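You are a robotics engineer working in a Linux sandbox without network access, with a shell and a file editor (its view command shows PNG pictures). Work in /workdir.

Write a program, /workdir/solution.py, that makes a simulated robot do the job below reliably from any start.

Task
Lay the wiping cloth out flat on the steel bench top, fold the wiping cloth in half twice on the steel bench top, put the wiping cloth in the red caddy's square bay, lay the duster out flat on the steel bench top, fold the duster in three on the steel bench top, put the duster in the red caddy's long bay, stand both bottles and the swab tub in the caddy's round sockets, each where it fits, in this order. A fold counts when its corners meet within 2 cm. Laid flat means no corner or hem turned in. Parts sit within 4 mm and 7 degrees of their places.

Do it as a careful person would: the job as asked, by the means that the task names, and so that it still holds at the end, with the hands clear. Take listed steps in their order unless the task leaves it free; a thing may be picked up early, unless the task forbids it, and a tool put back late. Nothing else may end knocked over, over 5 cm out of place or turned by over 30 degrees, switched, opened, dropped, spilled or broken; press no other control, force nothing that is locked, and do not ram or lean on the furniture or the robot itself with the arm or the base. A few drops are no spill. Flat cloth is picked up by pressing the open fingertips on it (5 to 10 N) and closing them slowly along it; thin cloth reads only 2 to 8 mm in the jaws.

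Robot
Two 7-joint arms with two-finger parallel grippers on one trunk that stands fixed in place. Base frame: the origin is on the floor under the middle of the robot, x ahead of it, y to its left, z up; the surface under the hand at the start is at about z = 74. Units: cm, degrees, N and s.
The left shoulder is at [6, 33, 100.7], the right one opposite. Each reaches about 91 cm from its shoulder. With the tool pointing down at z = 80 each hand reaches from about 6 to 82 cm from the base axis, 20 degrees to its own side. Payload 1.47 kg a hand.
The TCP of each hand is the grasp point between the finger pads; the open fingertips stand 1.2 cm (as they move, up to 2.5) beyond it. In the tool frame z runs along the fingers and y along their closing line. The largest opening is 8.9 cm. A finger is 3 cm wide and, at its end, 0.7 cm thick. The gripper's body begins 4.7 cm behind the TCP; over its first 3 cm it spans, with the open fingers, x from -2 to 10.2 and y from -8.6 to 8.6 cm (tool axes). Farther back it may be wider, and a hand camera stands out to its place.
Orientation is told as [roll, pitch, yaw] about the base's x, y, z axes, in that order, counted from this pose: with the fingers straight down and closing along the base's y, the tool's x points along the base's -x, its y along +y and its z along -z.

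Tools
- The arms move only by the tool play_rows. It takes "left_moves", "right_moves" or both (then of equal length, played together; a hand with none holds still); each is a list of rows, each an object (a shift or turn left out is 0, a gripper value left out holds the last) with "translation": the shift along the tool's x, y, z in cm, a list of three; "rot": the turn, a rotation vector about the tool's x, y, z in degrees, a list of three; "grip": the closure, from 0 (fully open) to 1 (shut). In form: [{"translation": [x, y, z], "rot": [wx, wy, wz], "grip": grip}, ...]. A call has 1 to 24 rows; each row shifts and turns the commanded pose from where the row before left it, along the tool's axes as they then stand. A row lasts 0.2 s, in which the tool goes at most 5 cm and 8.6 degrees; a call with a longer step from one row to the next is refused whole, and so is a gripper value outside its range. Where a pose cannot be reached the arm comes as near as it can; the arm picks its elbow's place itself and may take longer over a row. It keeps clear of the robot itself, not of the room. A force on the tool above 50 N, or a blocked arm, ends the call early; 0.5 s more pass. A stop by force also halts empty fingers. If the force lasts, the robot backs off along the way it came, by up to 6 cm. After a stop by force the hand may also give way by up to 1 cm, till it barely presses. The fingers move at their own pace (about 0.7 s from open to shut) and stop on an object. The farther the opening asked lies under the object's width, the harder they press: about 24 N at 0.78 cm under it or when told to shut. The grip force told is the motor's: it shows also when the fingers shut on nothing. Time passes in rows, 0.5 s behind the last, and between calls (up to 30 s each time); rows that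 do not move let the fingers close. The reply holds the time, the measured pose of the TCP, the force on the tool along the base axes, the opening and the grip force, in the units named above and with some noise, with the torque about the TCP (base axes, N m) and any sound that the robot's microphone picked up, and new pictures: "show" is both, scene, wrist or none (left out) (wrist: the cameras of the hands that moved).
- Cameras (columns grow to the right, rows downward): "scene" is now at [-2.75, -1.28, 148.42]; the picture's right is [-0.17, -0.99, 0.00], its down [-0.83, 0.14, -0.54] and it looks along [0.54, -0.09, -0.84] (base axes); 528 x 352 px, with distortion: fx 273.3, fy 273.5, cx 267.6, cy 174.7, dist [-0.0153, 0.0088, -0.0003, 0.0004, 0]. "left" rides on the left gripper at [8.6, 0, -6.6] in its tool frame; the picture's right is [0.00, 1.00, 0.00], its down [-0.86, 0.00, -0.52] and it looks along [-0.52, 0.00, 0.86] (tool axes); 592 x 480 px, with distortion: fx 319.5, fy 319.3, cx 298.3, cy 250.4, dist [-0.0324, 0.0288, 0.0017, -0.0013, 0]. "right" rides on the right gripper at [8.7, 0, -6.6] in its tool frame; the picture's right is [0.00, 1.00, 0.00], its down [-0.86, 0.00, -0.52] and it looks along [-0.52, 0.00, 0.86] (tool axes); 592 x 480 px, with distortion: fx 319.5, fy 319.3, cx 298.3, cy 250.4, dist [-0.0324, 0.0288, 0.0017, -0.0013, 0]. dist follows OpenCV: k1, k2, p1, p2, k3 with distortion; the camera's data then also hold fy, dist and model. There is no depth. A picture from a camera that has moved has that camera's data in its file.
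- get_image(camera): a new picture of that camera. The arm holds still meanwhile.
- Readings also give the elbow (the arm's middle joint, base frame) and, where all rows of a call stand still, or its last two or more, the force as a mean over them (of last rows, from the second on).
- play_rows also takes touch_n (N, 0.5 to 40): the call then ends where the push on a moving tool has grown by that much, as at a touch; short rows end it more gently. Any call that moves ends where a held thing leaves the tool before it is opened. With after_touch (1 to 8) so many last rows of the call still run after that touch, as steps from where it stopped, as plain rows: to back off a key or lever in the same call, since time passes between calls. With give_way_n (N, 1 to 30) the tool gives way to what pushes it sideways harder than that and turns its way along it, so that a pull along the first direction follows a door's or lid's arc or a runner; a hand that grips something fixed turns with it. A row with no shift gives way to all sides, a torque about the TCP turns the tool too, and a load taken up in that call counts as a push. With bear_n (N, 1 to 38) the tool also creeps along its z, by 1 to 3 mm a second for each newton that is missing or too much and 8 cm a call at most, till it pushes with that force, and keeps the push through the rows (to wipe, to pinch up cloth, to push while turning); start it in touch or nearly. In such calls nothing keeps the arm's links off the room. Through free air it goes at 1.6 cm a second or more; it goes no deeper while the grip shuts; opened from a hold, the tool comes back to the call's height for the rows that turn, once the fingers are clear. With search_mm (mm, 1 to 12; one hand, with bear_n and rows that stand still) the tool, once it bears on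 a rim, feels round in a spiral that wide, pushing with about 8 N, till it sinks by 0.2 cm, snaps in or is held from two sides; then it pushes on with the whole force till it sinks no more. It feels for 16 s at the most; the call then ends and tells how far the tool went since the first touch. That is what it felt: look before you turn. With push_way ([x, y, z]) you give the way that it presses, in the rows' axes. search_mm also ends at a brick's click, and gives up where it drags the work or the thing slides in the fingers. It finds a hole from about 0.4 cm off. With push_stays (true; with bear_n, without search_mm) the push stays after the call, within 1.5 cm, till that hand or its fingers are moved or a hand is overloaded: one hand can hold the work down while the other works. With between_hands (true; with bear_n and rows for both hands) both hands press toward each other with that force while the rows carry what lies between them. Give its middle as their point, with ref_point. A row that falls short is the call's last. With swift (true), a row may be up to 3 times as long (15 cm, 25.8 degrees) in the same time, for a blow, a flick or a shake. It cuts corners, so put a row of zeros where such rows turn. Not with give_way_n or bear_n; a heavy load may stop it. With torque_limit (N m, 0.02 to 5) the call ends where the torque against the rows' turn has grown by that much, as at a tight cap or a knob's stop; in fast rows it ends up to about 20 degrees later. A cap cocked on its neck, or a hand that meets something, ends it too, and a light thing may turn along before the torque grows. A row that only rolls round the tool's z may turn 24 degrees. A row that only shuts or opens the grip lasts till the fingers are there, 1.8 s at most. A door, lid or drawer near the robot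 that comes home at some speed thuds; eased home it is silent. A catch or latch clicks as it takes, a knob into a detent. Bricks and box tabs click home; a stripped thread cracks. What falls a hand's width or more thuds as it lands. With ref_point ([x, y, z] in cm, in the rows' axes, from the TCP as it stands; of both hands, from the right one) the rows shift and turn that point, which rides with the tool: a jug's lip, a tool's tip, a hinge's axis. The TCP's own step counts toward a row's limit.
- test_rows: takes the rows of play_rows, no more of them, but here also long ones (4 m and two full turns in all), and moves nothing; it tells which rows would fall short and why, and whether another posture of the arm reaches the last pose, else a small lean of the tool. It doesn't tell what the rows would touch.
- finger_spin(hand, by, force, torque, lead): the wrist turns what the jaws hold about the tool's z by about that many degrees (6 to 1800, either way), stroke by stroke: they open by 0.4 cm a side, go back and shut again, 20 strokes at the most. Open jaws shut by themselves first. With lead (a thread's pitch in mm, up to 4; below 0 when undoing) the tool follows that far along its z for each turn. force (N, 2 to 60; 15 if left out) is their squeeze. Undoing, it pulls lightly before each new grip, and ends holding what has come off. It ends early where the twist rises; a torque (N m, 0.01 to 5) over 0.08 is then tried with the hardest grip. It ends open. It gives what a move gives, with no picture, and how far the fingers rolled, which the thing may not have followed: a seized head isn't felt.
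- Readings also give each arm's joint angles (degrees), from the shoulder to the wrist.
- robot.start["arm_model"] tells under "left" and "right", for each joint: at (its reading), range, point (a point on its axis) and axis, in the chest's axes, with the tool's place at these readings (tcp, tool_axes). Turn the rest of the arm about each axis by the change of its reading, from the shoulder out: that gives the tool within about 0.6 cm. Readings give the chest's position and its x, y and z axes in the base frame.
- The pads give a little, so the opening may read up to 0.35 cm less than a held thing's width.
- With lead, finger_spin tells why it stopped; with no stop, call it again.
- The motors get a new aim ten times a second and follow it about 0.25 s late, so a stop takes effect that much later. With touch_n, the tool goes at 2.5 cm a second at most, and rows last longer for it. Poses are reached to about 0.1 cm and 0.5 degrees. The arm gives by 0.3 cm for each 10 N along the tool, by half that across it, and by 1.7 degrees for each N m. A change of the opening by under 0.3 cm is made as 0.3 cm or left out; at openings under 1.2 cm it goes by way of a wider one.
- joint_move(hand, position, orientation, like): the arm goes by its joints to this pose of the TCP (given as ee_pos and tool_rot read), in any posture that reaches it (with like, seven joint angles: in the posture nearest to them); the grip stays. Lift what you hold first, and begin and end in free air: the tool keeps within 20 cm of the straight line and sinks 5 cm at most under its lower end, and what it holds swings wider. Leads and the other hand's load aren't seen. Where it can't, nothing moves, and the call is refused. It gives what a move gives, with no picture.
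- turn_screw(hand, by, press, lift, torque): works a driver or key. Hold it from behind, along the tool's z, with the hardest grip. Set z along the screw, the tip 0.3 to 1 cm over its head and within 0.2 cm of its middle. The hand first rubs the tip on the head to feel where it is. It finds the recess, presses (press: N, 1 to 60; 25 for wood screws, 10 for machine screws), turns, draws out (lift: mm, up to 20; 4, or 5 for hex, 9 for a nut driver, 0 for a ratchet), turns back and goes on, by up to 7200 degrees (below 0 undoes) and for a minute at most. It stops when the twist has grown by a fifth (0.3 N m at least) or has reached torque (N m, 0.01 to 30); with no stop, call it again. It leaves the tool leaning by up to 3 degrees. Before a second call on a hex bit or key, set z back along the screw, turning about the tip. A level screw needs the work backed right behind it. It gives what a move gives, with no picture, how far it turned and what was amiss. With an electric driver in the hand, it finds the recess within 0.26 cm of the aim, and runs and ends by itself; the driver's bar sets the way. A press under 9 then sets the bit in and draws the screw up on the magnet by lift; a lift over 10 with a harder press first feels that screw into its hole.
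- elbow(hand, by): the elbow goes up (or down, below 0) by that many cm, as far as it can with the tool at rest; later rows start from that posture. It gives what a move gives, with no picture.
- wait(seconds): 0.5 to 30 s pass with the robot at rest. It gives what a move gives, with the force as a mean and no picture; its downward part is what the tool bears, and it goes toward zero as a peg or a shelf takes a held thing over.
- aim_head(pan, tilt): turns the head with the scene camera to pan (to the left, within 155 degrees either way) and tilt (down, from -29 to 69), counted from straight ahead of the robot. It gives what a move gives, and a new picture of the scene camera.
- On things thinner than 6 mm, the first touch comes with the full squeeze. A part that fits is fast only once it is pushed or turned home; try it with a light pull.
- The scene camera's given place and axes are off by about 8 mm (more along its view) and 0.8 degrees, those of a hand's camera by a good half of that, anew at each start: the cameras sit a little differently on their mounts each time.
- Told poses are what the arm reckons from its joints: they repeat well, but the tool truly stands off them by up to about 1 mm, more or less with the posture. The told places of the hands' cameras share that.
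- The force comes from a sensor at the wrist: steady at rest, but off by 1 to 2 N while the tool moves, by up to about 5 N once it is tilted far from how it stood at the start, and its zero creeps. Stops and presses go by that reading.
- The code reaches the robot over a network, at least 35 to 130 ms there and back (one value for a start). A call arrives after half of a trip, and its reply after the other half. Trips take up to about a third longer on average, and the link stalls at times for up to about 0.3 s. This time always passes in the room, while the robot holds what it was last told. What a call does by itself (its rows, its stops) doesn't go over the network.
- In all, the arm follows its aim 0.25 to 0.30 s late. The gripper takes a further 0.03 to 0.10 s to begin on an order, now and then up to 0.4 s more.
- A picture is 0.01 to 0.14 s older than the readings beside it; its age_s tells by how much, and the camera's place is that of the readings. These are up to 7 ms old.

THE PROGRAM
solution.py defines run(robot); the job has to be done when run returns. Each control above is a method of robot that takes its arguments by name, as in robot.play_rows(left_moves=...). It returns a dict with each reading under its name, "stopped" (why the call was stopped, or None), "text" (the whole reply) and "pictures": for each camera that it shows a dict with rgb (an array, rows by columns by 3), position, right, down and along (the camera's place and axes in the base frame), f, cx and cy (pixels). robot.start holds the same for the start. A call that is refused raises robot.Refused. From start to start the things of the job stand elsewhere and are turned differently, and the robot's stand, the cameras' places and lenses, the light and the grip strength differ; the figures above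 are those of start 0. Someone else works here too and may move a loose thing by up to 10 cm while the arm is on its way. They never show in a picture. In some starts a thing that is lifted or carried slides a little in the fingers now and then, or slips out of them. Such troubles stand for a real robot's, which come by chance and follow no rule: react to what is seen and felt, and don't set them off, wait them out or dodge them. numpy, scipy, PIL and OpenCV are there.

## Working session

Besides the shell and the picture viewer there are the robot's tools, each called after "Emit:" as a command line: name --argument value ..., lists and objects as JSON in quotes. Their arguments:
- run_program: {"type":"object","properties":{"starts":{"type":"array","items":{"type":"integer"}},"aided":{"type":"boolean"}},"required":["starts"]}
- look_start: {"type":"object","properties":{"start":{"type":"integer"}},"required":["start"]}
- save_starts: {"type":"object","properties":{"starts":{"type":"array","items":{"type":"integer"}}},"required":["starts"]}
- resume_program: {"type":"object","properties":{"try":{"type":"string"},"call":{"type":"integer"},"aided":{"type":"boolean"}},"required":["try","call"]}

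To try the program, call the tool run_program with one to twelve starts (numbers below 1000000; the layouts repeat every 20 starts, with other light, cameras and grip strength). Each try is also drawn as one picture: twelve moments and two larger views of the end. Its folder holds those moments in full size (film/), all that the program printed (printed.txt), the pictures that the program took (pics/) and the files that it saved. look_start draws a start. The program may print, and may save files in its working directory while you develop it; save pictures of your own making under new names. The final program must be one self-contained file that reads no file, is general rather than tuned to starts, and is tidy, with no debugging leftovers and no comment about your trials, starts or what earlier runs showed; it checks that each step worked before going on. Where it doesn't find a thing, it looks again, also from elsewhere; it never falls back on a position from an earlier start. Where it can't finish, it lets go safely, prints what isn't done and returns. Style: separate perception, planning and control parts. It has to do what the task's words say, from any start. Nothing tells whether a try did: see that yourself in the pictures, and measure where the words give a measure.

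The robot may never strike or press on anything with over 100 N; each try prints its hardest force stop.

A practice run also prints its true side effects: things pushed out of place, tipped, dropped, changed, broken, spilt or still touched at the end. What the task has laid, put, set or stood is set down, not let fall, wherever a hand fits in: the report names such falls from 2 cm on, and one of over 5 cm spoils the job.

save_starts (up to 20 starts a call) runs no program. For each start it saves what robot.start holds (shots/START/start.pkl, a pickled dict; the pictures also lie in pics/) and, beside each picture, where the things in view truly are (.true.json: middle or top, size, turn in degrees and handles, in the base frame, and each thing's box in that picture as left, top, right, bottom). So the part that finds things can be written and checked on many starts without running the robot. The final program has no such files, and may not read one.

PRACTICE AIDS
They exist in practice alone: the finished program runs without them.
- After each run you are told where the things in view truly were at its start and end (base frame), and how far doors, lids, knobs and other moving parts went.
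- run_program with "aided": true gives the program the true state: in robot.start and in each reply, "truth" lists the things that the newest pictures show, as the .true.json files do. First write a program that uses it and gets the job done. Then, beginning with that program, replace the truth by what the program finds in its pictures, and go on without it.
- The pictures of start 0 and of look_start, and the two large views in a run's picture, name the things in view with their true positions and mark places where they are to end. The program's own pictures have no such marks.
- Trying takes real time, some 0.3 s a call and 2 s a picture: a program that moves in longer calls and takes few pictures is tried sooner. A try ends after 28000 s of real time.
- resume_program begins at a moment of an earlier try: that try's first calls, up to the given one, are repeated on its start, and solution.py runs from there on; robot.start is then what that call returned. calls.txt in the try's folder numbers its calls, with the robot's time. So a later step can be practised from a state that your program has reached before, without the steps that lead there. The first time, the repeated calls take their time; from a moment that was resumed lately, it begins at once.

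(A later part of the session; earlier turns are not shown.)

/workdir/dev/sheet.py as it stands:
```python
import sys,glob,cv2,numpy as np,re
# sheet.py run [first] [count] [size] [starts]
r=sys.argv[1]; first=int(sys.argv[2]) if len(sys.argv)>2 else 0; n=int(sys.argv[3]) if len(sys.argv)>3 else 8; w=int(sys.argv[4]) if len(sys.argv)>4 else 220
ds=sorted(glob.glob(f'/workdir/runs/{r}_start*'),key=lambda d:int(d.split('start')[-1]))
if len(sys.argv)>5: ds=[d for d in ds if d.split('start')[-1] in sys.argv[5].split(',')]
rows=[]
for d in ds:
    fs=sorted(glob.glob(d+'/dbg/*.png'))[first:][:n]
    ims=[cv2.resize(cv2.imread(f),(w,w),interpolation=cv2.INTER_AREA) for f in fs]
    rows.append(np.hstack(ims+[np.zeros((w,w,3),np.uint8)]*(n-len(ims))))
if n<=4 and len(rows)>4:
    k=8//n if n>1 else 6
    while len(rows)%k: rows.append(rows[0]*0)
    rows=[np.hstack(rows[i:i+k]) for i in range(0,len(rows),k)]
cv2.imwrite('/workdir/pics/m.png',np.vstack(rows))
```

Emit:
run_program --starts '[0,1,2,3,4,6,7,8,13,14,15,16]' --aided true

```text
start 0: the program ran to its end; ended at 167 s after 89 calls; force stops 0; side effects: none; picture: runs/026_start0/film.png
truly, at the start (base frame, cm): wiping cloth middle [32.4, 20.4, 75.8], its own corners [[28.6, 28.5, 74.2], [30.3, 18.9, 74.1], [39.1, 6.9, 74.1], [39.1, 27.9, 74.1]], 34% lying open; steel bench top top [56.0, -10.0, 74.0], turned -90.0 degrees; red caddy's square bay top [34.4, -38.0, 74.4], turned -90.0 degrees; duster middle [56.7, 19.1, 75.8], its own corners [[55.7, 29.6, 74.5], [56.5, 20.4, 74.1], [58.2, 7.1, 74.1], [54.9, 22.5, 77.9]], 24% lying open; red caddy's long bay top [40.5, -54.1, 74.4], turned -90.0 degrees; degreaser bottle middle [67.1, -54.5, 79.8], turned -174.0 degrees; swab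 tub middle [69.4, -25.1, 77.8], turned 173.0 degrees; primer bottle middle [79.9, -36.3, 79.0], turned -106.0 degrees; caddy middle [40.5, -44.5, 75.5], turned -90.0 degrees
truly, at the end (base frame, cm): wiping cloth middle [42.4, 3.0, 74.1], its own corners [[23.3, 11.8, 74.4], [34.2, -14.9, 74.1], [61.1, -5.4, 74.1], [51.1, 21.2, 74.1]], 98% lying open; steel bench top top [56.0, -10.0, 74.0], turned -90.0 degrees; red caddy's square bay top [34.4, -38.0, 74.4], turned -90.0 degrees; duster middle [57.9, 38.6, 75.0], its own corners [[55.0, 52.2, 75.0], [55.7, 42.4, 74.1], [63.6, 23.2, 75.0], [54.4, 39.3, 77.9]], 39% lying open; red caddy's long bay top [40.5, -54.1, 74.4], turned -90.0 degrees; degreaser bottle middle [67.1, -54.5, 79.8], turned -174.0 degrees; swab tub middle [69.4, -25.1, 77.8], turned 173.0 degrees; primer bottle middle [79.9, -36.3, 79.0], turned -106.0 degrees; caddy middle [40.5, -44.5, 75.5], turned -90.0 degrees

start 1: the program ran to its end; ended at 126 s after 60 calls; force stops 1, the hardest at 50 N; side effects: wc wiper is still touched; picture: runs/026_start1/film.png
truly, at the start (base frame, cm): wiping cloth middle [31.9, 41.5, 75.7], its own corners [[30.4, 50.2, 74.1], [28.0, 41.1, 74.1], [34.7, 30.1, 74.1], [44.9, 46.2, 74.1]], 35% lying open; steel bench top top [56.0, 10.0, 74.0], turned -90.0 degrees; red caddy's square bay top [34.4, -18.0, 74.4], turned -90.0 degrees; duster middle [57.6, 39.7, 76.0], its own corners [[57.4, 48.3, 74.3], [57.0, 40.3, 74.1], [58.4, 28.7, 74.1], [58.3, 43.8, 77.0]], 21% lying open; red caddy's long bay top [40.5, -34.1, 74.4], turned -90.0 degrees; degreaser bottle middle [64.6, -10.3, 79.8], turned -61.0 degrees; swab tub middle [71.3, -32.7, 77.8], turned 142.0 degrees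; primer bottle middle [74.4, -11.6, 79.0], turned 49.0 degrees
truly, at the end (base frame, cm): wiping cloth middle [37.4, 16.6, 74.4], its own corners [[31.6, 30.8, 74.1], [49.9, 19.1, 74.5], [40.3, 0.9, 74.5], [48.3, 22.1, 74.4]], 44% lying open; steel bench top top [56.0, 10.0, 74.0], turned -90.0 degrees; red caddy's square bay top [34.1, -19.3, 74.4], turned -89.0 degrees; duster middle [55.9, 59.4, 75.5], its own corners [[55.8, 68.9, 74.5], [55.3, 60.2, 74.1], [57.2, 48.3, 74.1], [56.4, 64.3, 75.4]], 22% lying open; red caddy's long bay top [40.6, -35.3, 74.4], turned -89.0 degrees; primer bottle middle [74.4, -11.6, 79.0], turned 49.0 degrees; caddy middle [40.3, -25.7, 75.5], turned -89.0 degrees

start 2: the program ran to its end; ended at 127 s after 72 calls; force stops 1, the hardest at 50 N; side effects: none; picture: runs/026_start2/film.png
truly, at the start (base frame, cm): wiping cloth middle [30.7, 49.4, 75.6], its own corners [[30.5, 57.6, 74.1], [30.5, 49.3, 74.1], [34.3, 38.5, 74.1], [41.5, 54.3, 74.1]], 36% lying open; steel bench top top [56.0, 20.0, 74.0], turned -90.0 degrees; red caddy's square bay top [34.4, -8.0, 74.4], turned -90.0 degrees; duster middle [55.8, 49.6, 75.7], its own corners [[57.7, 58.6, 74.4], [56.5, 50.8, 74.1], [52.8, 38.2, 74.1], [56.4, 52.6, 79.0]], 23% lying open; red caddy's long bay top [40.5, -24.1, 74.4], turned -90.0 degrees; degreaser bottle middle [68.8, -0.8, 79.8], turned -53.0 degrees; swab tub middle [67.6, -21.6, 77.8], turned 80.0 degrees; primer bottle middle [53.3, -38.3, 79.0], turned -143.0 degrees
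truly, at the end (base frame, cm): wiping cloth middle [49.0, 21.7, 75.3], its own corners [[49.3, 23.9, 74.1], [32.7, 12.1, 74.2], [58.4, 23.4, 75.5], [60.5, 27.6, 74.3]], 38% lying open; steel bench top top [56.0, 20.0, 74.0], turned -90.0 degrees; red caddy's square bay top [34.4, -8.0, 74.4], turned -90.0 degrees; duster middle [57.2, 72.5, 75.1], its own corners [[57.0, 84.4, 75.4], [57.6, 75.3, 74.1], [55.2, 59.2, 74.1], [57.3, 75.2, 76.7]], 29% lying open; red caddy's long bay top [40.5, -24.1, 74.4], turned -90.0 degrees; degreaser bottle middle [68.8, -0.8, 79.8], turned -53.0 degrees; swab tub middle [67.6, -21.6, 77.8], turned 80.0 degrees; primer bottle middle [53.3, -38.3, 79.0], turned -143.0 degrees; caddy middle [40.5, -14.5, 75.5], turned -90.0 degrees

start 3: the program ran to its end; ended at 143 s after 69 calls; force stops 0; side effects: none; picture: runs/026_start3/film.png
truly, at the start (base frame, cm): wiping cloth middle [32.1, 29.5, 75.6], its own corners [[29.8, 38.1, 74.1], [27.4, 27.8, 74.1], [32.5, 15.9, 74.1], [43.6, 35.8, 74.1]], 34% lying open; steel bench top top [56.0, 0.0, 74.0], turned -90.0 degrees; red caddy's square bay top [34.4, -28.0, 74.4], turned -90.0 degrees; duster middle [55.9, 25.1, 75.8], its own corners [[54.3, 34.2, 74.5], [55.4, 25.6, 74.1], [55.7, 14.0, 74.1], [56.5, 29.2, 77.5]], 21% lying open; red caddy's long bay top [40.5, -44.1, 74.4], turned -90.0 degrees; degreaser bottle middle [70.7, -11.7, 79.8], turned 52.0 degrees; swab tub middle [71.8, -37.6, 77.8], turned 20.0 degrees; primer bottle middle [70.4, -48.1, 79.0], turned -56.0 degrees; caddy middle [40.5, -34.5, 75.5], turned -90.0 degrees
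truly, at the end (base frame, cm): wiping cloth middle [40.3, 3.9, 74.1], its own corners [[20.8, 12.0, 74.5], [32.3, -14.9, 74.1], [59.6, -4.5, 74.1], [48.1, 22.8, 74.1]], 99% lying open; steel bench top top [56.0, 0.0, 74.0], turned -90.0 degrees; red caddy's square bay top [34.4, -28.0, 74.4], turned -90.0 degrees; duster middle [56.1, 50.4, 75.3], its own corners [[53.9, 62.4, 74.7], [54.3, 53.5, 74.2], [60.7, 38.2, 74.1], [53.6, 53.0, 76.6]], 26% lying open; red caddy's long bay top [40.5, -44.1, 74.4], turned -90.0 degrees; degreaser bottle middle [70.7, -11.7, 79.8], turned 52.0 degrees; swab tub middle [71.8, -37.6, 77.8], turned 20.0 degrees; primer bottle middle [70.4, -48.1, 79.0], turned -56.0 degrees; caddy middle [40.5, -34.5, 75.5], turned -90.0 degrees

start 4: the program ran to its end; ended at 150 s after 75 calls; force stops 0; side effects: none; picture: runs/026_start4/film.png
truly, at the start (base frame, cm): wiping cloth middle [32.8, 21.4, 75.6], its own corners [[32.2, 30.1, 74.1], [29.7, 20.4, 74.1], [36.2, 10.8, 74.1], [44.6, 25.3, 74.1]], 34% lying open; steel bench top top [56.0, -5.0, 74.0], turned -90.0 degrees; red caddy's square bay top [34.4, -33.0, 74.4], turned -90.0 degrees; duster middle [58.5, 25.3, 76.0], its own corners [[56.0, 34.2, 74.4], [58.0, 25.7, 74.1], [63.1, 16.2, 74.1], [58.7, 27.8, 77.8]], 21% lying open; red caddy's long bay top [40.5, -49.1, 74.4], turned -90.0 degrees; degreaser bottle middle [65.6, -42.7, 79.8], turned 15.0 degrees; swab tub middle [69.0, -20.7, 77.8], turned 69.0 degrees; primer bottle middle [77.8, -24.5, 79.0], turned 47.0 degrees; caddy middle [40.5, -39.5, 75.5], turned -90.0 degrees
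truly, at the end (base frame, cm): wiping cloth middle [46.0, 3.5, 74.1], its own corners [[27.2, 13.1, 74.1], [37.2, -14.9, 74.1], [63.2, -2.9, 74.3], [54.9, 21.7, 74.1]], 97% lying open; steel bench top top [56.0, -5.0, 74.0], turned -90.0 degrees; red caddy's square bay top [34.4, -33.0, 74.4], turned -90.0 degrees; duster middle [56.3, 44.4, 75.3], its own corners [[52.3, 55.8, 74.3], [55.5, 46.2, 74.1], [59.9, 32.2, 74.1], [57.3, 46.8, 77.4]], 26% lying open; red caddy's long bay top [40.5, -49.1, 74.4], turned -90.0 degrees; degreaser bottle middle [65.6, -42.7, 79.8], turned 15.0 degrees; swab tub middle [69.0, -20.7, 77.8], turned 69.0 degrees; primer bottle middle [77.8, -24.5, 79.0], turned 47.0 degrees; caddy middle [40.5, -39.5, 75.5], turned -90.0 degrees

start 6: the program ran to its end; ended at 148 s after 72 calls; force stops 0; side effects: none; picture: runs/026_start6/film.png
truly, at the start (base frame, cm): wiping cloth middle [38.0, 18.5, 75.7], its own corners [[35.0, 26.6, 74.1], [35.2, 17.2, 74.1], [42.5, 8.4, 74.1], [50.5, 24.4, 74.1]], 34% lying open; steel bench top top [61.0, -5.0, 74.0], turned -90.0 degrees; red caddy's square bay top [39.4, -33.0, 74.4], turned -90.0 degrees; duster middle [61.1, 17.4, 75.9], its own corners [[65.5, 25.9, 74.5], [61.7, 17.6, 74.1], [58.6, 7.8, 74.1], [61.7, 20.0, 79.5]], 21% lying open; red caddy's long bay top [45.5, -49.1, 74.4], turned -90.0 degrees; degreaser bottle middle [72.3, -29.5, 79.8], turned 176.0 degrees; swab tub middle [69.2, -13.2, 77.8], turned 158.0 degrees; primer bottle middle [72.5, -40.7, 79.0], turned 174.0 degrees; caddy middle [45.5, -39.5, 75.5], turned -90.0 degrees
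truly, at the end (base frame, cm): wiping cloth middle [46.8, 3.8, 74.1], its own corners [[27.8, 13.1, 74.2], [38.1, -14.6, 74.2], [65.7, -4.9, 74.1], [55.7, 22.3, 74.2]], 98% lying open; steel bench top top [61.0, -5.0, 74.0], turned -90.0 degrees; red caddy's square bay top [39.4, -33.0, 74.4], turned -90.0 degrees; duster middle [61.3, 41.7, 75.2], its own corners [[65.1, 54.5, 74.1], [61.2, 45.2, 74.1], [58.7, 28.2, 74.1], [62.7, 41.8, 77.7]], 29% lying open; red caddy's long bay top [45.5, -49.1, 74.4], turned -90.0 degrees; degreaser bottle middle [72.3, -29.5, 79.8], turned 176.0 degrees; swab tub middle [69.2, -13.2, 77.8], turned 158.0 degrees; primer bottle middle [72.5, -40.7, 79.0], turned 174.0 degrees; caddy middle [45.5, -39.5, 75.5], turned -90.0 degrees

start 7: the program ran to its end; ended at 156 s after 81 calls; force stops 0; side effects: none; picture: runs/026_start7/film.png
truly, at the start (base frame, cm): wiping cloth middle [34.1, 28.5, 75.6], its own corners [[30.1, 36.5, 74.1], [30.6, 27.5, 74.1], [38.3, 17.5, 74.1], [44.2, 35.6, 74.1]], 37% lying open; steel bench top top [56.0, 0.0, 74.0], turned -90.0 degrees; red caddy's square bay top [34.4, -28.0, 74.4], turned -90.0 degrees; duster middle [61.0, 33.0, 75.9], its own corners [[59.3, 42.3, 74.4], [61.1, 33.0, 74.1], [60.6, 22.0, 74.1], [61.5, 35.7, 78.7]], 23% lying open; red caddy's long bay top [40.5, -44.1, 74.4], turned -90.0 degrees; degreaser bottle middle [66.4, -20.7, 79.8], turned 78.0 degrees; swab tub middle [63.3, -32.5, 77.8], turned -108.0 degrees; primer bottle middle [61.8, -48.9, 79.0], turned -147.0 degrees; caddy middle [40.5, -34.5, 75.5], turned -90.0 degrees
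truly, at the end (base frame, cm): wiping cloth middle [48.0, 6.7, 74.2], its own corners [[29.5, 16.3, 74.7], [39.4, -11.4, 74.1], [65.1, -3.6, 74.1], [49.3, 21.2, 74.2]], 89% lying open; steel bench top top [56.0, 0.0, 74.0], turned -90.0 degrees; red caddy's square bay top [34.4, -28.0, 74.4], turned -90.0 degrees; duster middle [59.0, 47.2, 75.3], its own corners [[55.0, 59.9, 74.7], [57.2, 49.7, 74.1], [63.3, 34.1, 74.1], [58.4, 48.2, 78.8]], 30% lying open; red caddy's long bay top [40.5, -44.1, 74.4], turned -90.0 degrees; degreaser bottle middle [66.4, -20.7, 79.8], turned 78.0 degrees; swab tub middle [63.3, -32.5, 77.8], turned -108.0 degrees; primer bottle middle [61.8, -48.9, 79.0], turned -147.0 degrees; caddy middle [40.5, -34.5, 75.5], turned -90.0 degrees

start 8: the program ran to its end; ended at 157 s after 73 calls; force stops 0; side effects: none; picture: runs/026_start8/film.png
truly, at the start (base frame, cm): wiping cloth middle [31.7, 26.9, 75.9], its own corners [[30.5, 35.7, 74.1], [30.3, 26.2, 74.1], [34.8, 16.7, 74.1], [42.2, 31.1, 74.1]], 31% lying open; steel bench top top [56.0, 0.0, 74.0], turned -90.0 degrees; red caddy's square bay top [34.4, -28.0, 74.4], turned -90.0 degrees; duster middle [54.0, 24.2, 75.9], its own corners [[55.7, 33.5, 74.4], [53.5, 24.9, 74.2], [55.0, 13.9, 74.1], [54.6, 27.2, 78.1]], 22% lying open; red caddy's long bay top [40.5, -44.1, 74.4], turned -90.0 degrees; degreaser bottle middle [66.0, -45.6, 79.8], turned 165.0 degrees; swab tub middle [72.6, -22.2, 77.8], turned -99.0 degrees; primer bottle middle [81.6, -29.8, 79.0], turned -12.0 degrees; caddy middle [40.5, -34.5, 75.5], turned -90.0 degrees
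truly, at the end (base frame, cm): wiping cloth middle [43.4, 8.2, 74.1], its own corners [[24.4, 16.6, 74.2], [35.1, -10.5, 74.1], [59.9, 2.1, 74.1], [52.0, 27.3, 74.1]], 98% lying open; steel bench top top [56.0, 0.0, 74.0], turned -90.0 degrees; red caddy's square bay top [34.4, -28.0, 74.4], turned -90.0 degrees; duster middle [58.7, 48.3, 75.3], its own corners [[59.8, 61.2, 74.6], [57.2, 52.2, 74.2], [59.3, 35.1, 74.1], [58.6, 48.8, 79.0]], 28% lying open; red caddy's long bay top [40.5, -44.1, 74.4], turned -90.0 degrees; degreaser bottle middle [66.0, -45.6, 79.8], turned 165.0 degrees; swab tub middle [72.6, -22.2, 77.8], turned -99.0 degrees; primer bottle middle [81.6, -29.8, 79.0], turned -12.0 degrees; caddy middle [40.5, -34.5, 75.5], turned -90.0 degrees

start 13: the program ran to its end; ended at 125 s after 63 calls; force stops 1, the hardest at 50 N; side effects: none; picture: runs/026_start13/film.png
truly, at the start (base frame, cm): wiping cloth middle [30.4, 34.8, 75.6], its own corners [[29.2, 43.5, 74.1], [25.8, 34.1, 74.1], [35.4, 24.5, 74.1], [43.5, 39.3, 74.1]], 37% lying open; steel bench top top [56.0, 10.0, 74.0], turned -90.0 degrees; red caddy's square bay top [34.4, -18.0, 74.4], turned -90.0 degrees; duster middle [56.4, 44.2, 75.8], its own corners [[61.9, 51.9, 74.5], [56.2, 44.8, 74.1], [51.5, 35.0, 74.1], [59.7, 47.0, 78.4]], 22% lying open; red caddy's long bay top [40.5, -34.1, 74.4], turned -90.0 degrees; degreaser bottle middle [71.7, -32.5, 79.8], turned 153.0 degrees; swab tub middle [71.8, -6.0, 77.8], turned -151.0 degrees; primer bottle middle [68.5, -23.3, 79.0], turned -180.0 degrees
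truly, at the end (base frame, cm): wiping cloth middle [43.1, 24.8, 75.3], its own corners [[42.0, 22.5, 74.1], [53.5, 21.4, 74.1], [48.0, 32.6, 74.1], [24.1, 22.1, 74.1]], 44% lying open; steel bench top top [56.0, 10.0, 74.0], turned -90.0 degrees; red caddy's square bay top [34.4, -18.0, 74.4], turned -90.0 degrees; duster middle [51.9, 61.3, 75.3], its own corners [[60.8, 66.5, 75.4], [51.8, 62.0, 74.1], [45.8, 52.4, 74.1], [54.7, 65.2, 77.1]], 24% lying open; red caddy's long bay top [40.5, -34.1, 74.4], turned -90.0 degrees; degreaser bottle middle [71.7, -32.5, 79.8], turned 153.0 degrees; swab tub middle [71.8, -6.0, 77.8], turned -151.0 degrees; primer bottle middle [68.5, -23.3, 79.0], turned -180.0 degrees; caddy middle [40.5, -24.5, 75.5], turned -90.0 degrees

start 14: the program ran to its end; ended at 163 s after 78 calls; force stops 0; side effects: none; picture: runs/026_start14/film.png
truly, at the start (base frame, cm): wiping cloth middle [32.6, 29.0, 75.6], its own corners [[32.1, 38.0, 74.1], [29.4, 28.9, 74.1], [36.0, 18.1, 74.2], [43.8, 33.3, 74.1]], 36% lying open; steel bench top top [56.0, 0.0, 74.0], turned -90.0 degrees; red caddy's square bay top [34.4, -28.0, 74.4], turned -90.0 degrees; duster middle [59.5, 29.9, 75.7], its own corners [[59.7, 39.9, 74.3], [58.7, 31.6, 74.2], [57.3, 18.5, 74.1], [59.7, 33.1, 77.6]], 22% lying open; red caddy's long bay top [40.5, -44.1, 74.4], turned -90.0 degrees; degreaser bottle middle [65.3, -48.3, 79.8], turned -27.0 degrees; swab tub middle [65.7, -19.2, 77.8], turned -65.0 degrees; primer bottle middle [75.1, -36.6, 79.0], turned -72.0 degrees; caddy middle [40.5, -34.5, 75.5], turned -90.0 degrees
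truly, at the end (base frame, cm): wiping cloth middle [42.9, 4.1, 74.5], its own corners [[26.0, 13.3, 74.5], [32.0, -8.9, 74.5], [56.8, -0.1, 74.1], [53.7, 19.7, 74.1]], 74% lying open; steel bench top top [56.0, 0.0, 74.0], turned -90.0 degrees; red caddy's square bay top [34.4, -28.0, 74.4], turned -90.0 degrees; duster middle [56.4, 50.0, 75.3], its own corners [[53.0, 61.9, 74.9], [55.3, 52.7, 74.1], [57.0, 37.0, 74.1], [55.3, 52.2, 77.5]], 27% lying open; red caddy's long bay top [40.5, -44.1, 74.4], turned -90.0 degrees; degreaser bottle middle [65.3, -48.3, 79.8], turned -27.0 degrees; swab tub middle [65.7, -19.2, 77.8], turned -65.0 degrees; primer bottle middle [75.1, -36.6, 79.0], turned -72.0 degrees; caddy middle [40.5, -34.5, 75.5], turned -90.0 degrees

start 15: the program ran to its end; ended at 149 s after 67 calls; force stops 0; side effects: none; picture: runs/026_start15/film.png
truly, at the start (base frame, cm): wiping cloth middle [42.0, 41.5, 75.5], its own corners [[41.5, 50.1, 74.1], [38.3, 40.8, 74.1], [39.2, 26.9, 74.1], [54.4, 43.9, 74.1]], 36% lying open; steel bench top top [66.0, 15.0, 74.0], turned -90.0 degrees; red caddy's square bay top [44.4, -12.9, 74.4], turned -90.0 degrees; duster middle [68.7, 40.3, 75.8], its own corners [[71.8, 49.1, 74.3], [68.8, 40.9, 74.1], [66.5, 29.9, 74.1], [70.5, 43.8, 77.5]], 22% lying open; red caddy's long bay top [50.5, -29.0, 74.4], turned -90.0 degrees; degreaser bottle middle [73.2, -32.6, 79.8], turned -39.0 degrees; swab tub middle [79.9, -0.6, 77.8], turned 35.0 degrees; primer bottle middle [72.6, -17.6, 79.0], turned 81.0 degrees; caddy middle [50.5, -19.5, 75.5], turned -90.0 degrees
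truly, at the end (base frame, cm): wiping cloth middle [49.7, 25.7, 74.8], its own corners [[41.1, 38.6, 74.1], [46.8, 29.5, 74.1], [46.1, 9.0, 74.1], [65.5, 27.1, 74.1]], 52% lying open; steel bench top top [66.0, 15.0, 74.0], turned -90.0 degrees; red caddy's square bay top [44.4, -12.9, 74.4], turned -90.0 degrees; duster middle [66.9, 64.6, 75.4], its own corners [[70.5, 74.2, 75.8], [66.8, 65.0, 74.1], [65.2, 53.8, 74.1], [68.6, 68.4, 75.5]], 22% lying open; red caddy's long bay top [50.5, -29.0, 74.4], turned -90.0 degrees; degreaser bottle middle [73.2, -32.6, 79.8], turned -39.0 degrees; swab tub middle [79.9, -0.6, 77.8], turned 35.0 degrees; primer bottle middle [72.6, -17.6, 79.0], turned 81.0 degrees; caddy middle [50.5, -19.5, 75.5], turned -90.0 degrees

start 16: the program ran to its end; ended at 160 s after 85 calls; force stops 0; side effects: none; picture: runs/026_start16/film.png
truly, at the start (base frame, cm): wiping cloth middle [39.5, 34.0, 75.8], its own corners [[36.9, 43.0, 74.1], [36.4, 33.5, 74.1], [43.3, 21.7, 74.1], [54.2, 36.7, 74.1]], 37% lying open; steel bench top top [61.0, 10.0, 74.0], turned -90.0 degrees; red caddy's square bay top [39.4, -18.0, 74.4], turned -90.0 degrees; duster middle [64.4, 35.7, 75.9], its own corners [[65.4, 44.9, 74.4], [63.6, 36.3, 74.1], [63.2, 25.4, 74.1], [65.6, 38.8, 78.4]], 21% lying open; red caddy's long bay top [45.5, -34.1, 74.4], turned -90.0 degrees; degreaser bottle middle [77.5, -3.4, 79.8], turned 164.0 degrees; swab tub middle [71.2, -22.8, 77.8], turned 136.0 degrees; primer bottle middle [72.0, -30.5, 79.0], turned 9.0 degrees; caddy middle [45.5, -24.5, 75.5], turned -90.0 degrees
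truly, at the end (base frame, cm): wiping cloth middle [48.2, 7.2, 75.0], its own corners [[42.1, 8.0, 76.3], [65.6, 10.7, 74.1], [48.3, 9.0, 74.1], [36.8, 4.2, 74.1]], 49% lying open; steel bench top top [61.0, 10.0, 74.0], turned -90.0 degrees; red caddy's square bay top [39.4, -18.0, 74.4], turned -90.0 degrees; duster middle [61.5, 59.5, 75.2], its own corners [[61.3, 72.3, 74.4], [60.2, 62.7, 74.1], [60.0, 46.3, 74.1], [62.6, 60.9, 77.6]], 28% lying open; red caddy's long bay top [45.5, -34.1, 74.4], turned -90.0 degrees; degreaser bottle middle [77.5, -3.4, 79.8], turned 164.0 degrees; swab tub middle [71.2, -22.8, 77.8], turned 136.0 degrees; primer bottle middle [72.0, -30.5, 79.0], turned 9.0 degrees; caddy middle [45.5, -24.5, 75.5], turned -90.0 degrees
```

```bash
cd /workdir; for s in 0 1 2 3 4 6 7 8 13 14 15 16; do echo == $s; grep -v "SEE yellow" runs/026_start$s/log.txt | sed -e 's/\[\[.*\]\]//' -e 's/array//g' -e 's/tip \[[^]]*\] yaw [0-9]* //g' | grep -v stretched | cut -c1-170; done; python3 dev/sheet.py 026 1 4 240
```

```text
== 0
[0] t=0 r=0 VARIANT C
[0] t=0 r=0 TILT [0] IRON pat
[17] t=35 r=64 SEE blue area 0.33 open 0.34 top 79.9  
[23] t=47 r=97 pinched | l F [-0.2 -0.1 -0.1] w 0.26 | r F [ 0.4 -0.8  0.1] w 0.19
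[27] t=57 r=145 taut 24.1 0.26 0.19
[41] t=82 r=227    short (([0.4, 0.4, 0.6, 1.7]), ([0.1, 0.1, 0.1, 0.1]))
[41] t=82 r=227 SEE blue area 0.98 open 0.98 top 75.3  quad sides [29.7 28.9 29.1 30. ] dents [1.4 0.  0.3 0.8] wav 0.2 skew 0.6
[47] t=96 r=260    ! stopped in row 3 (left hand): the held thing left the tool; the commanded pose is now the measured one
[47] t=96 r=260    follow: stopped in row 3 (left hand): the held thing left the tool;  goal {'left': (([27.5,  9.7, 75.7]), 65), 'right': (([ 35.9, -13.1,  75.6]), 154)}
[47] t=96 r=260 pinched | l F [0.2 0.1 0. ] w 0.0 | r F [ 0.4 -0.5  0. ] w 0.26
[54] t=114 r=314    short (([0.3, 1.3, 0.4, 1.2]), ([0.4, 0.1, 0.1, 0.1]))
[54] t=114 r=314 SEE blue area 0.98 open 0.98 top 75.2  quad sides [29.8 29.6 28.8 29.5] dents [1.  0.1 1.2 0.6] wav 0.2 skew 1.0
[89] t=167 r=420    short (([0.4, 0.8, 0.4, 0.6]), ([0.4, 0.1, 0.1, 0.1]))
[89] t=167 r=420 SEE blue area 0.99 open 0.98 top 74.6  quad sides [29.8 29.5 29.  29.5] dents [0.5 0.2 0.8 0.5] wav 0.2 skew 1.0
== 1
[0] t=0 r=0 VARIANT D
[0] t=0 r=0 TILT [0] IRON pat
[3] t=9 r=12 joint_move right [-34.7 -15.    0.  110.2   0.   84.8 -34.7] [-39.9 -20.3   6.2 120.1   0.   75.7  55.2] 2.8s out 1.1
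[3] t=9 r=12    ! stopped (right hand): the force on the tool passed its limit at 50 N (the readings are from after the stop); the commanded pose is now the measured one
[16] t=31 r=68 SEE blue area 0.35 open 0.35 top 79.8  
[22] t=44 r=104 pinched | l F [ 0.2  0.3 -0.2] w 0.24 | r F [-0.4  0.5  0.6] w 0.08
[28] t=61 r=157 SEE blue area 0.34 open 0.34 top 79.4  
[34] t=74 r=192    ! the left wrist leant on something, up to 17 N
[34] t=74 r=192 pinched | l F [ 0.2 -0.3  0. ] w 0.2 | r F [0.5 1.  0.2] w 0.0
[35] t=75 r=198    ! stopped in row 1 (left hand): the arm was blocked (arm near the other arm); the commanded pose is now the measured one
[35] t=75 r=198    follow: stopped in row 1 (left hand): the arm was blocked (arm near  goal {'left': (([42. , 42.2, 74.7]), 139), 'right': (([34.1, 32.1, 74.4]), 187)} |
[35] t=75 r=198 TROUBLE stopped in row 1 (left hand): the arm was blocked (arm near the other arm); the commanded pose is now the measured one
[38] t=81 r=218 SEE blue area 0.44 open 0.45 top 78.8  quad sides [19.  21.3 27.3 16.3] dents [1.7 2.6 2.2 1.6] wav 1.3 skew 2.6
[45] t=96 r=275 pinched | l F [ 0.   0.  -0.1] w 0.32 | r F [ 0.2  0.  -0.4] w 0.15
[50] t=112 r=364 taut 32.1 0.32 0.15
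[59] t=125 r=441    ! stopped in row 1 (left hand): the arm was blocked (arm near the robot's body); the commanded pose is now the measured one
[59] t=125 r=441    follow: stopped in row 1 (left hand): the arm was blocked (arm near  goal {'left': (([26. , 29.7, 81.8]), 246), 'right': (([38.4, -4.9, 82.2]), 155)} 
[60] t=126 r=444    ! left hand out of reach, approached as far as the arm can: row 1 (row 1: the arm would meet the robot's body; short by 4.0 cm and 0.0 degrees)
[60] t=126 r=444    follow: a hand fell short goal {'left': (([26. , 29.7, 90. ]), 246), 'right': (([38.4, -4.9, 90. ]), 155)} | l F [0.  0.3 2.1] w 6.8 | r F [0.  0.4 0.
[60] t=126 r=444 TROUBLE a hand fell short
== 2
[0] t=0 r=0 VARIANT E
[0] t=0 r=0 TILT [0] IRON pat
[3] t=5 r=7 joint_move right [-26.4 -31.2   0.  107.1   0.  104.1 -26.4] [-24.3 -37.1   1.7 116.7  -2.7  95.3  73. ] 2.7s out 0.0
[3] t=5 r=7    ! stopped (right hand): the force on the tool passed its limit at 50 N (the readings are from after the stop); the commanded pose is now the measured one
[16] t=28 r=62 SEE blue area 0.36 open 0.36 top 79.2  
[26] t=44 r=105 SEE blue area 0.49 open 0.49 top 77.1  
[33] t=59 r=148 pinched | l F [-0.1 -0.1 -0.4] w 0.23 | r F [-0.2 -0.1 -0.2] w 0.23
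[37] t=69 r=197 taut 19.2 0.23 0.23
[51] t=93 r=288    short (([0.4, 0.8, 6.3, 0.8]), ([0.1, 0.1, 0.1, 0.1]))
[51] t=93 r=288 SEE blue area 0.92 open 0.93 top 76.0  quad sides [30.  26.6 28.8 29.9] dents [0.  0.9 3.  0.7] wav 0.7 skew 2.5
[56] t=102 r=317 pinched | l F [-0.3  0.1 -0.1] w 0.19 | r F [ 0.  -0.2 -0.1] w 0.23
[59] t=107 r=347    ! stopped in row 9 (left hand): the held thing left the tool; the commanded pose is now the measured one
[59] t=107 r=347 taut 23.9 0.0 0.23
[72] t=127 r=426 SEE blue area 0.38 open 0.38 top 77.9  
== 3
[0] t=0 r=0 VARIANT C
[0] t=0 r=0 TILT [1.2] IRON (7, 1.2)
[17] t=34 r=64 SEE blue area 0.35 open 0.34 top 78.9  
[23] t=47 r=95 pinched | l F [0.  0.2 0.1] w 0.24 | r F [-0.1 -0.1  0. ] w 0.2
[27] t=57 r=143 taut 23.9 0.24 0.2
[41] t=82 r=222    short (([0.2, 0.4, 1.1, 2.2]), ([0.2, 0.1, 0.1, 0.1]))
[41] t=82 r=222 SEE blue area 0.97 open 0.97 top 75.4  quad sides [29.1 29.1 29.2 29.8] dents [0.1 0.3 1.4 1.7] wav 0.3 skew 1.4
[47] t=95 r=254 pinched | l F [ 0.2 -0.1 -0.3] w 0.0 | r F [ 0.3 -0.1  0. ] w 0.24
[48] t=96 r=257    ! stopped in row 1 (left hand): the held thing left the tool; the commanded pose is now the measured one
[48] t=96 r=257    follow: stopped in row 1 (left hand): the held thing left the tool;  goal {'left': (([27.4, 18.8, 74.4]), 67), 'right': (([37. , -4.2, 74.4]), 156)} | 
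[48] t=96 r=257 TROUBLE stopped in row 1 (left hand): the held thing left the tool; the commanded pose is now the measured one
[52] t=105 r=286    short (([1.1, 0.7, 1.1, 1.2]), ([1. , 0.1, 0.1, 0.1]))
[52] t=105 r=286 SEE blue area 0.98 open 0.97 top 75.6  quad sides [29.9 28.2 29.4 30.1] dents [1.2 0.7 1.  1.4] wav 0.6 skew 1.8
[69] t=143 r=357    short (([0.1, 0.3, 0.2, 0.3]), ([0.5, 0.1, 0.1, 0.1]))
[69] t=143 r=357 SEE blue area 1.00 open 0.99 top 74.7  quad sides [29.8 29.1 29.6 29.8] dents [0.3 0.1 0.2 0.3] wav 0.1 skew 1.4
== 4
[0] t=0 r=0 VARIANT D
[0] t=0 r=0 TILT [1.2] IRON (7, 1.2)
[17] t=33 r=72 SEE blue area 0.34 open 0.34 top 78.9  
[24] t=47 r=120 pinched | l F [-0.1  0.1  0.2] w 0.24 | r F [-0.1  0.2  0. ] w 0.37
[28] t=58 r=179 taut 19.6 0.24 0.37
[42] t=80 r=269    short (([0.4, 0.8, 4.3, 0.7]), ([0.1, 0.1, 1.2, 0.1]))
[42] t=80 r=269 SEE blue area 0.96 open 0.95 top 75.7  quad sides [29.9 30.1 29.5 27.5] dents [0.1 0.3 1.  2.5] wav 0.9 skew 0.2
[49] t=95 r=302 pinched | l F [0.  0.1 0. ] w 0.24 | r F [0.1 0.2 0.2] w 0.0
[57] t=110 r=343    short (([0.4, 0.9, 4.6, 0.4]), ([0.2, 0.1, 1.3, 0.1]))
[57] t=110 r=343 SEE blue area 0.96 open 0.95 top 75.9  quad sides [30.3 29.1 28.2 29.5] dents [0.2 0.8 2.6 0.3] wav 1.0 skew 0.3
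[75] t=150 r=416    short (([0.4, 0.3, 2.6, 0.1]), ([0.1, 0.1, 0.3, 0.1]))
[75] t=150 r=416 SEE blue area 0.97 open 0.97 top 75.1  quad sides [30.1 29.1 28.6 29.5] dents [0.3 0.3 1.2 0.1] wav 0.6 skew 1.0
== 6
[0] t=0 r=0 VARIANT E
[0] t=0 r=0 TILT [1.2] IRON (7, 1.2)
[17] t=34 r=70 SEE blue area 0.34 open 0.34 top 79.6  
[23] t=47 r=110 pinched | l F [0.  0.  0.2] w 0.22 | r F [ 0.  -0.3  0.2] w 0.33
[28] t=59 r=174 taut 20.2 0.22 0.33
[42] t=83 r=266    short (([0.3, 0.6, 5.2, 0.8]), ([0.2, 0.1, 0.4, 0.1]))
[42] t=83 r=266 SEE blue area 0.96 open 0.96 top 75.9  quad sides [30.2 29.6 28.4 28.7] dents [0.9 0.1 0.6 1.9] wav 0.8 skew 0.8
[48] t=96 r=297 pinched | l F [ 0.1  0.  -0.3] w 0.0 | r F [ 0.1 -0.4  0. ] w 0.22
[55] t=110 r=330    short (([1. , 0.9, 3.9, 0.4]), ([0.2, 0.2, 0.1, 0.1]))
[55] t=110 r=330 SEE blue area 0.97 open 0.97 top 75.6  quad sides [30.2 28.5 28.8 30.2] dents [0.7 0.7 1.5 0.5] wav 0.7 skew 0.4
[72] t=148 r=401    short (([0.4, 0.4, 0.6, 0.2]), ([0.2, 0.2, 0.1, 0.2]))
[72] t=148 r=401 SEE blue area 0.99 open 0.98 top 75.0  quad sides [29.9 29.  29.1 29.7] dents [0.2 0.2 0.1 0.1] wav 0.2 skew 0.9
== 7
[0] t=0 r=0 VARIANT C
[0] t=0 r=0 TILT [0] IRON (4, 0)
[17] t=32 r=61 SEE blue area 0.36 open 0.37 top 78.8  
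[23] t=44 r=91 pinched | l F [ 0.3 -0.1  0. ] w 0.24 | r F [0.1 0.2 0.2] w 0.24
[27] t=53 r=137 taut 21.4 0.24 0.24
[41] t=76 r=218    short (([0.5, 0.2, 2.4, 1.5]), ([0.4, 0.1, 0.7, 0.1]))
[41] t=76 r=218 SEE blue area 0.98 open 0.98 top 76.0  quad sides [30.  29.2 29.4 29.3] dents [1.4 0.2 0.3 1.8] wav 0.4 skew 1.2
[47] t=89 r=248 pinched | l F [0.2 0.1 0.2] w 0.17 | r F [-0.1  0.2  0.3] w 0.2
[51] t=97 r=299 taut 27.7 0.17 0.2
[64] t=118 r=373 SEE blue area 0.88 open 0.88 top 75.7  quad sides [29.8 28.1 29.9 24. ] dents [0.4 0.6 0.  0.3] wav 0.3 skew 3.4
[81] t=156 r=437    short (([0.2, 0.3, 0.9, 4. ]), ([0.7, 0.1, 0.1, 0.2]))
[81] t=156 r=437 SEE blue area 0.88 open 0.89 top 75.5  quad sides [29.6 27.5 30.  24.1] dents [0.1 0.2 0.  0.2] wav 0.4 skew 3.0
== 8
[0] t=0 r=0 VARIANT D
[0] t=0 r=0 TILT [0] IRON (4, 0)
[17] t=35 r=77 SEE blue area 0.31 open 0.31 top 79.7  
[24] t=49 r=120 pinched | l F [-0.1 -0.2 -0.1] w 0.2 | r F [ 0.  -0.3  0. ] w 0.24
[29] t=61 r=180 taut 19.7 0.2 0.24
[43] t=85 r=268    short (([0.5, 0.5, 8. , 0.9]), ([0.2, 0.1, 0.3, 0.1]))
[43] t=85 r=268 SEE blue area 0.93 open 0.93 top 75.9  quad sides [29.8 29.5 28.6 27.6] dents [0.2 0.4 0.5 3.4] wav 0.9 skew 1.2
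[49] t=98 r=301 pinched | l F [-0.1 -0.2 -0.4] w 0.0 | r F [ 0.  -0.2  0.1] w 0.24
[56] t=118 r=357    short (([0.5, 0.5, 6.9, 0.1]), ([0.2, 0.1, 0.2, 0.1]))
[56] t=118 r=357 SEE blue area 0.95 open 0.95 top 76.1  quad sides [29.8 29.7 28.4 28.7] dents [0.1 0.6 0.4 3.3] wav 0.3 skew 1.7
[61] t=132 r=388    ! stopped in row 2 (left hand): the held thing left the tool; the commanded pose is now the measured one
[61] t=132 r=388    follow: stopped in row 2 (left hand): the held thing left the tool;  goal {'left': (([27.8, 13.6, 78.4]), 67), 'right': (([38.4, -9.5, 78.4]), 158)} |
[73] t=157 r=438    short (([0.5, 0.8, 3.1, 0.3]), ([0.2, 0.1, 0.1, 0.1]))
[73] t=157 r=438 SEE blue area 0.97 open 0.98 top 75.3  quad sides [30.3 29.8 27.9 29.5] dents [0.4 0.5 0.4 1.5] wav 0.4 skew 0.5
== 13
[0] t=0 r=0 VARIANT E
[0] t=0 r=0 TILT [0] IRON (4, 0)
[3] t=9 r=13 joint_move right [-35.1 -15.1   0.  111.2   0.   83.9 -35.1] [-36.9 -21.4   3.8 122.6  -1.7  73.2  57.6] 2.8s out 0.7
[3] t=9 r=13    ! stopped (right hand): the force on the tool passed its limit at 50 N (the readings are from after the stop); the commanded pose is now the measured one
[16] t=30 r=69 SEE blue area 0.37 open 0.37 top 79.1  
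[22] t=43 r=109 pinched | l F [ 0.3 -0.1 -0.3] w 0.27 | r F [-0.2  0.2  0.3] w 0.31
[26] t=55 r=190 taut 19.0 0.27 0.27
[40] t=81 r=300    short (([0.4, 1.5, 4.3, 0.1]), ([0.1, 0.1, 0.2, 0.1]))
[40] t=81 r=300 SEE blue area 0.94 open 0.95 top 75.6  quad sides [30.4 28.4 27.5 29.4] dents [0.1 1.2 1.  0.1] wav 0.9 skew 2.0
[48] t=98 r=341 pinched | l F [ 0.3 -0.5 -0.1] w 0.23 | r F [-0.4 -0.1  0. ] w 0.12
[50] t=103 r=364    ! stopped in row 11 (right hand): the held thing left the tool; the commanded pose is now the measured one
[50] t=103 r=364    follow: stopped in row 11 (right hand): the held thing left the tool goal {'left': (([40.5, 26.4, 94. ]), 245), 'right': (([47.5,  7. , 94. ]), 336)} 
[50] t=103 r=364 taut 17.1 0.2 0.0
[63] t=125 r=450 SEE blue area 0.43 open 0.44 top 78.0  
== 14
[0] t=0 r=0 VARIANT C
[0] t=0 r=0 TILT [1.2] IRON (8, 2.5)
[17] t=33 r=71 SEE blue area 0.34 open 0.36 top 79.2  
[23] t=45 r=103 pinched | l F [ 0.3  0.2 -0.2] w 0.3 | r F [ 0.1  0.1 -0.1] w 0.18
[27] t=54 r=146 taut 20.2 0.3 0.18
[41] t=79 r=232 SEE blue area 0.77 open 0.78 top 77.1  quad sides [29.5 20.4 29.  26.5] dents [1.8 0.1 0.  2.4] wav 1.0 skew 4.2
[44] t=86 r=244 MOVED
[48] t=95 r=255 SEE blue area 0.77 open 0.78 top 77.1  quad sides [29.5 20.4 29.  26.5] dents [1.8 0.1 0.  2.3] wav 1.0 skew 4.1
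[51] t=102 r=266 MOVED
[55] t=111 r=278 SEE blue area 0.77 open 0.78 top 77.1  quad sides [29.5 20.4 28.9 26.5] dents [1.8 0.1 0.  2.3] wav 1.1 skew 4.2
[58] t=118 r=289 MOVED
[62] t=127 r=302 SEE blue area 0.77 open 0.78 top 77.1  quad sides [29.5 20.4 29.  26.5] dents [1.7 0.  0.  2.3] wav 1.0 skew 4.1
[78] t=163 r=381 SEE blue area 0.75 open 0.74 top 77.6  quad sides [29.3 24.6 23.1 25.8] dents [1.7 1.  0.  0.3] wav 0.7 skew 2.3
== 15
[0] t=0 r=0 VARIANT D
[0] t=0 r=0 TILT [1.2] IRON (8, 2.5)
[16] t=30 r=64 SEE blue area 0.34 open 0.36 top 78.7  
[26] t=49 r=104 SEE blue area 0.46 open 0.47 top 77.6  
[33] t=65 r=140 pinched | l F [0.  0.6 0.3] w 0.24 | r F [-0.2 -0.3 -0.1] w 0.0
[41] t=82 r=177 SEE blue area 0.47 open 0.48 top 77.4  
[48] t=97 r=209 pinched | l F [-0.5  0.8  0.2] w 0.2 | r F [ 0.   0.  -0.2] w 0.0
[54] t=115 r=259 SEE blue area 0.48 open 0.49 top 77.3  
[60] t=129 r=291 pinched | l F [-0.4  0.2  0.2] w 0.24 | r F [-0.1 -0.4  0.1] w 0.0
[67] t=148 r=342 SEE blue area 0.50 open 0.52 top 77.1  
== 16
[0] t=0 r=0 VARIANT E
[0] t=0 r=0 TILT [1.2] IRON (8, 2.5)
[17] t=32 r=66 SEE blue area 0.37 open 0.37 top 79.5  
[23] t=46 r=102 pinched | l F [ 0.  -0.3  0.4] w 0.19 | r F [ 0.1 -0.1  0.5] w 0.16
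[25] t=50 r=129 taut 10.4 0.19 0.08
[39] t=75 r=214 SEE blue area 0.59 open 0.59 top 76.7  quad sides [29.2 22.2 24.1 16.9] dents [0.  1.4 0.3 0.8] wav 0.9 skew 0.4
[46] t=87 r=256 pinched | l F [-0.2 -0.1  0.1] w 0.19 | r F [-0.2 -0.3  0.2] w 0.24
[51] t=98 r=308 taut 23.1 0.19 0.24
[63] t=116 r=372    short (([3.3, 0.3, 0.7, 4.5]), ([0.1, 0.2, 0.1, 0.1]))
[63] t=116 r=372 SEE blue area 0.96 open 0.96 top 75.2  quad sides [28.8 28.9 29.9 30. ] dents [3.1 1.7 0.3 0.6] wav 0.2 skew 0.7
[69] t=129 r=398 pinched | l F [0.3 0.  0.2] w 0.19 | r F [-0.3 -0.5  0. ] w 0.19
[71] t=134 r=420    ! stopped in row 12 (left hand): the held thing left the tool; the commanded pose is now the measured one
[71] t=134 r=420    follow: stopped in row 12 (left hand): the held thing left the tool; goal {'left': (([43.3, 26.5, 94. ]), 156), 'right': (([50.4,  6.9, 94. ]), 245)} 
[71] t=134 r=420 taut 20.8 0.03 0.19
[85] t=160 r=496 SEE blue area 0.50 open 0.49 top 77.8  
```

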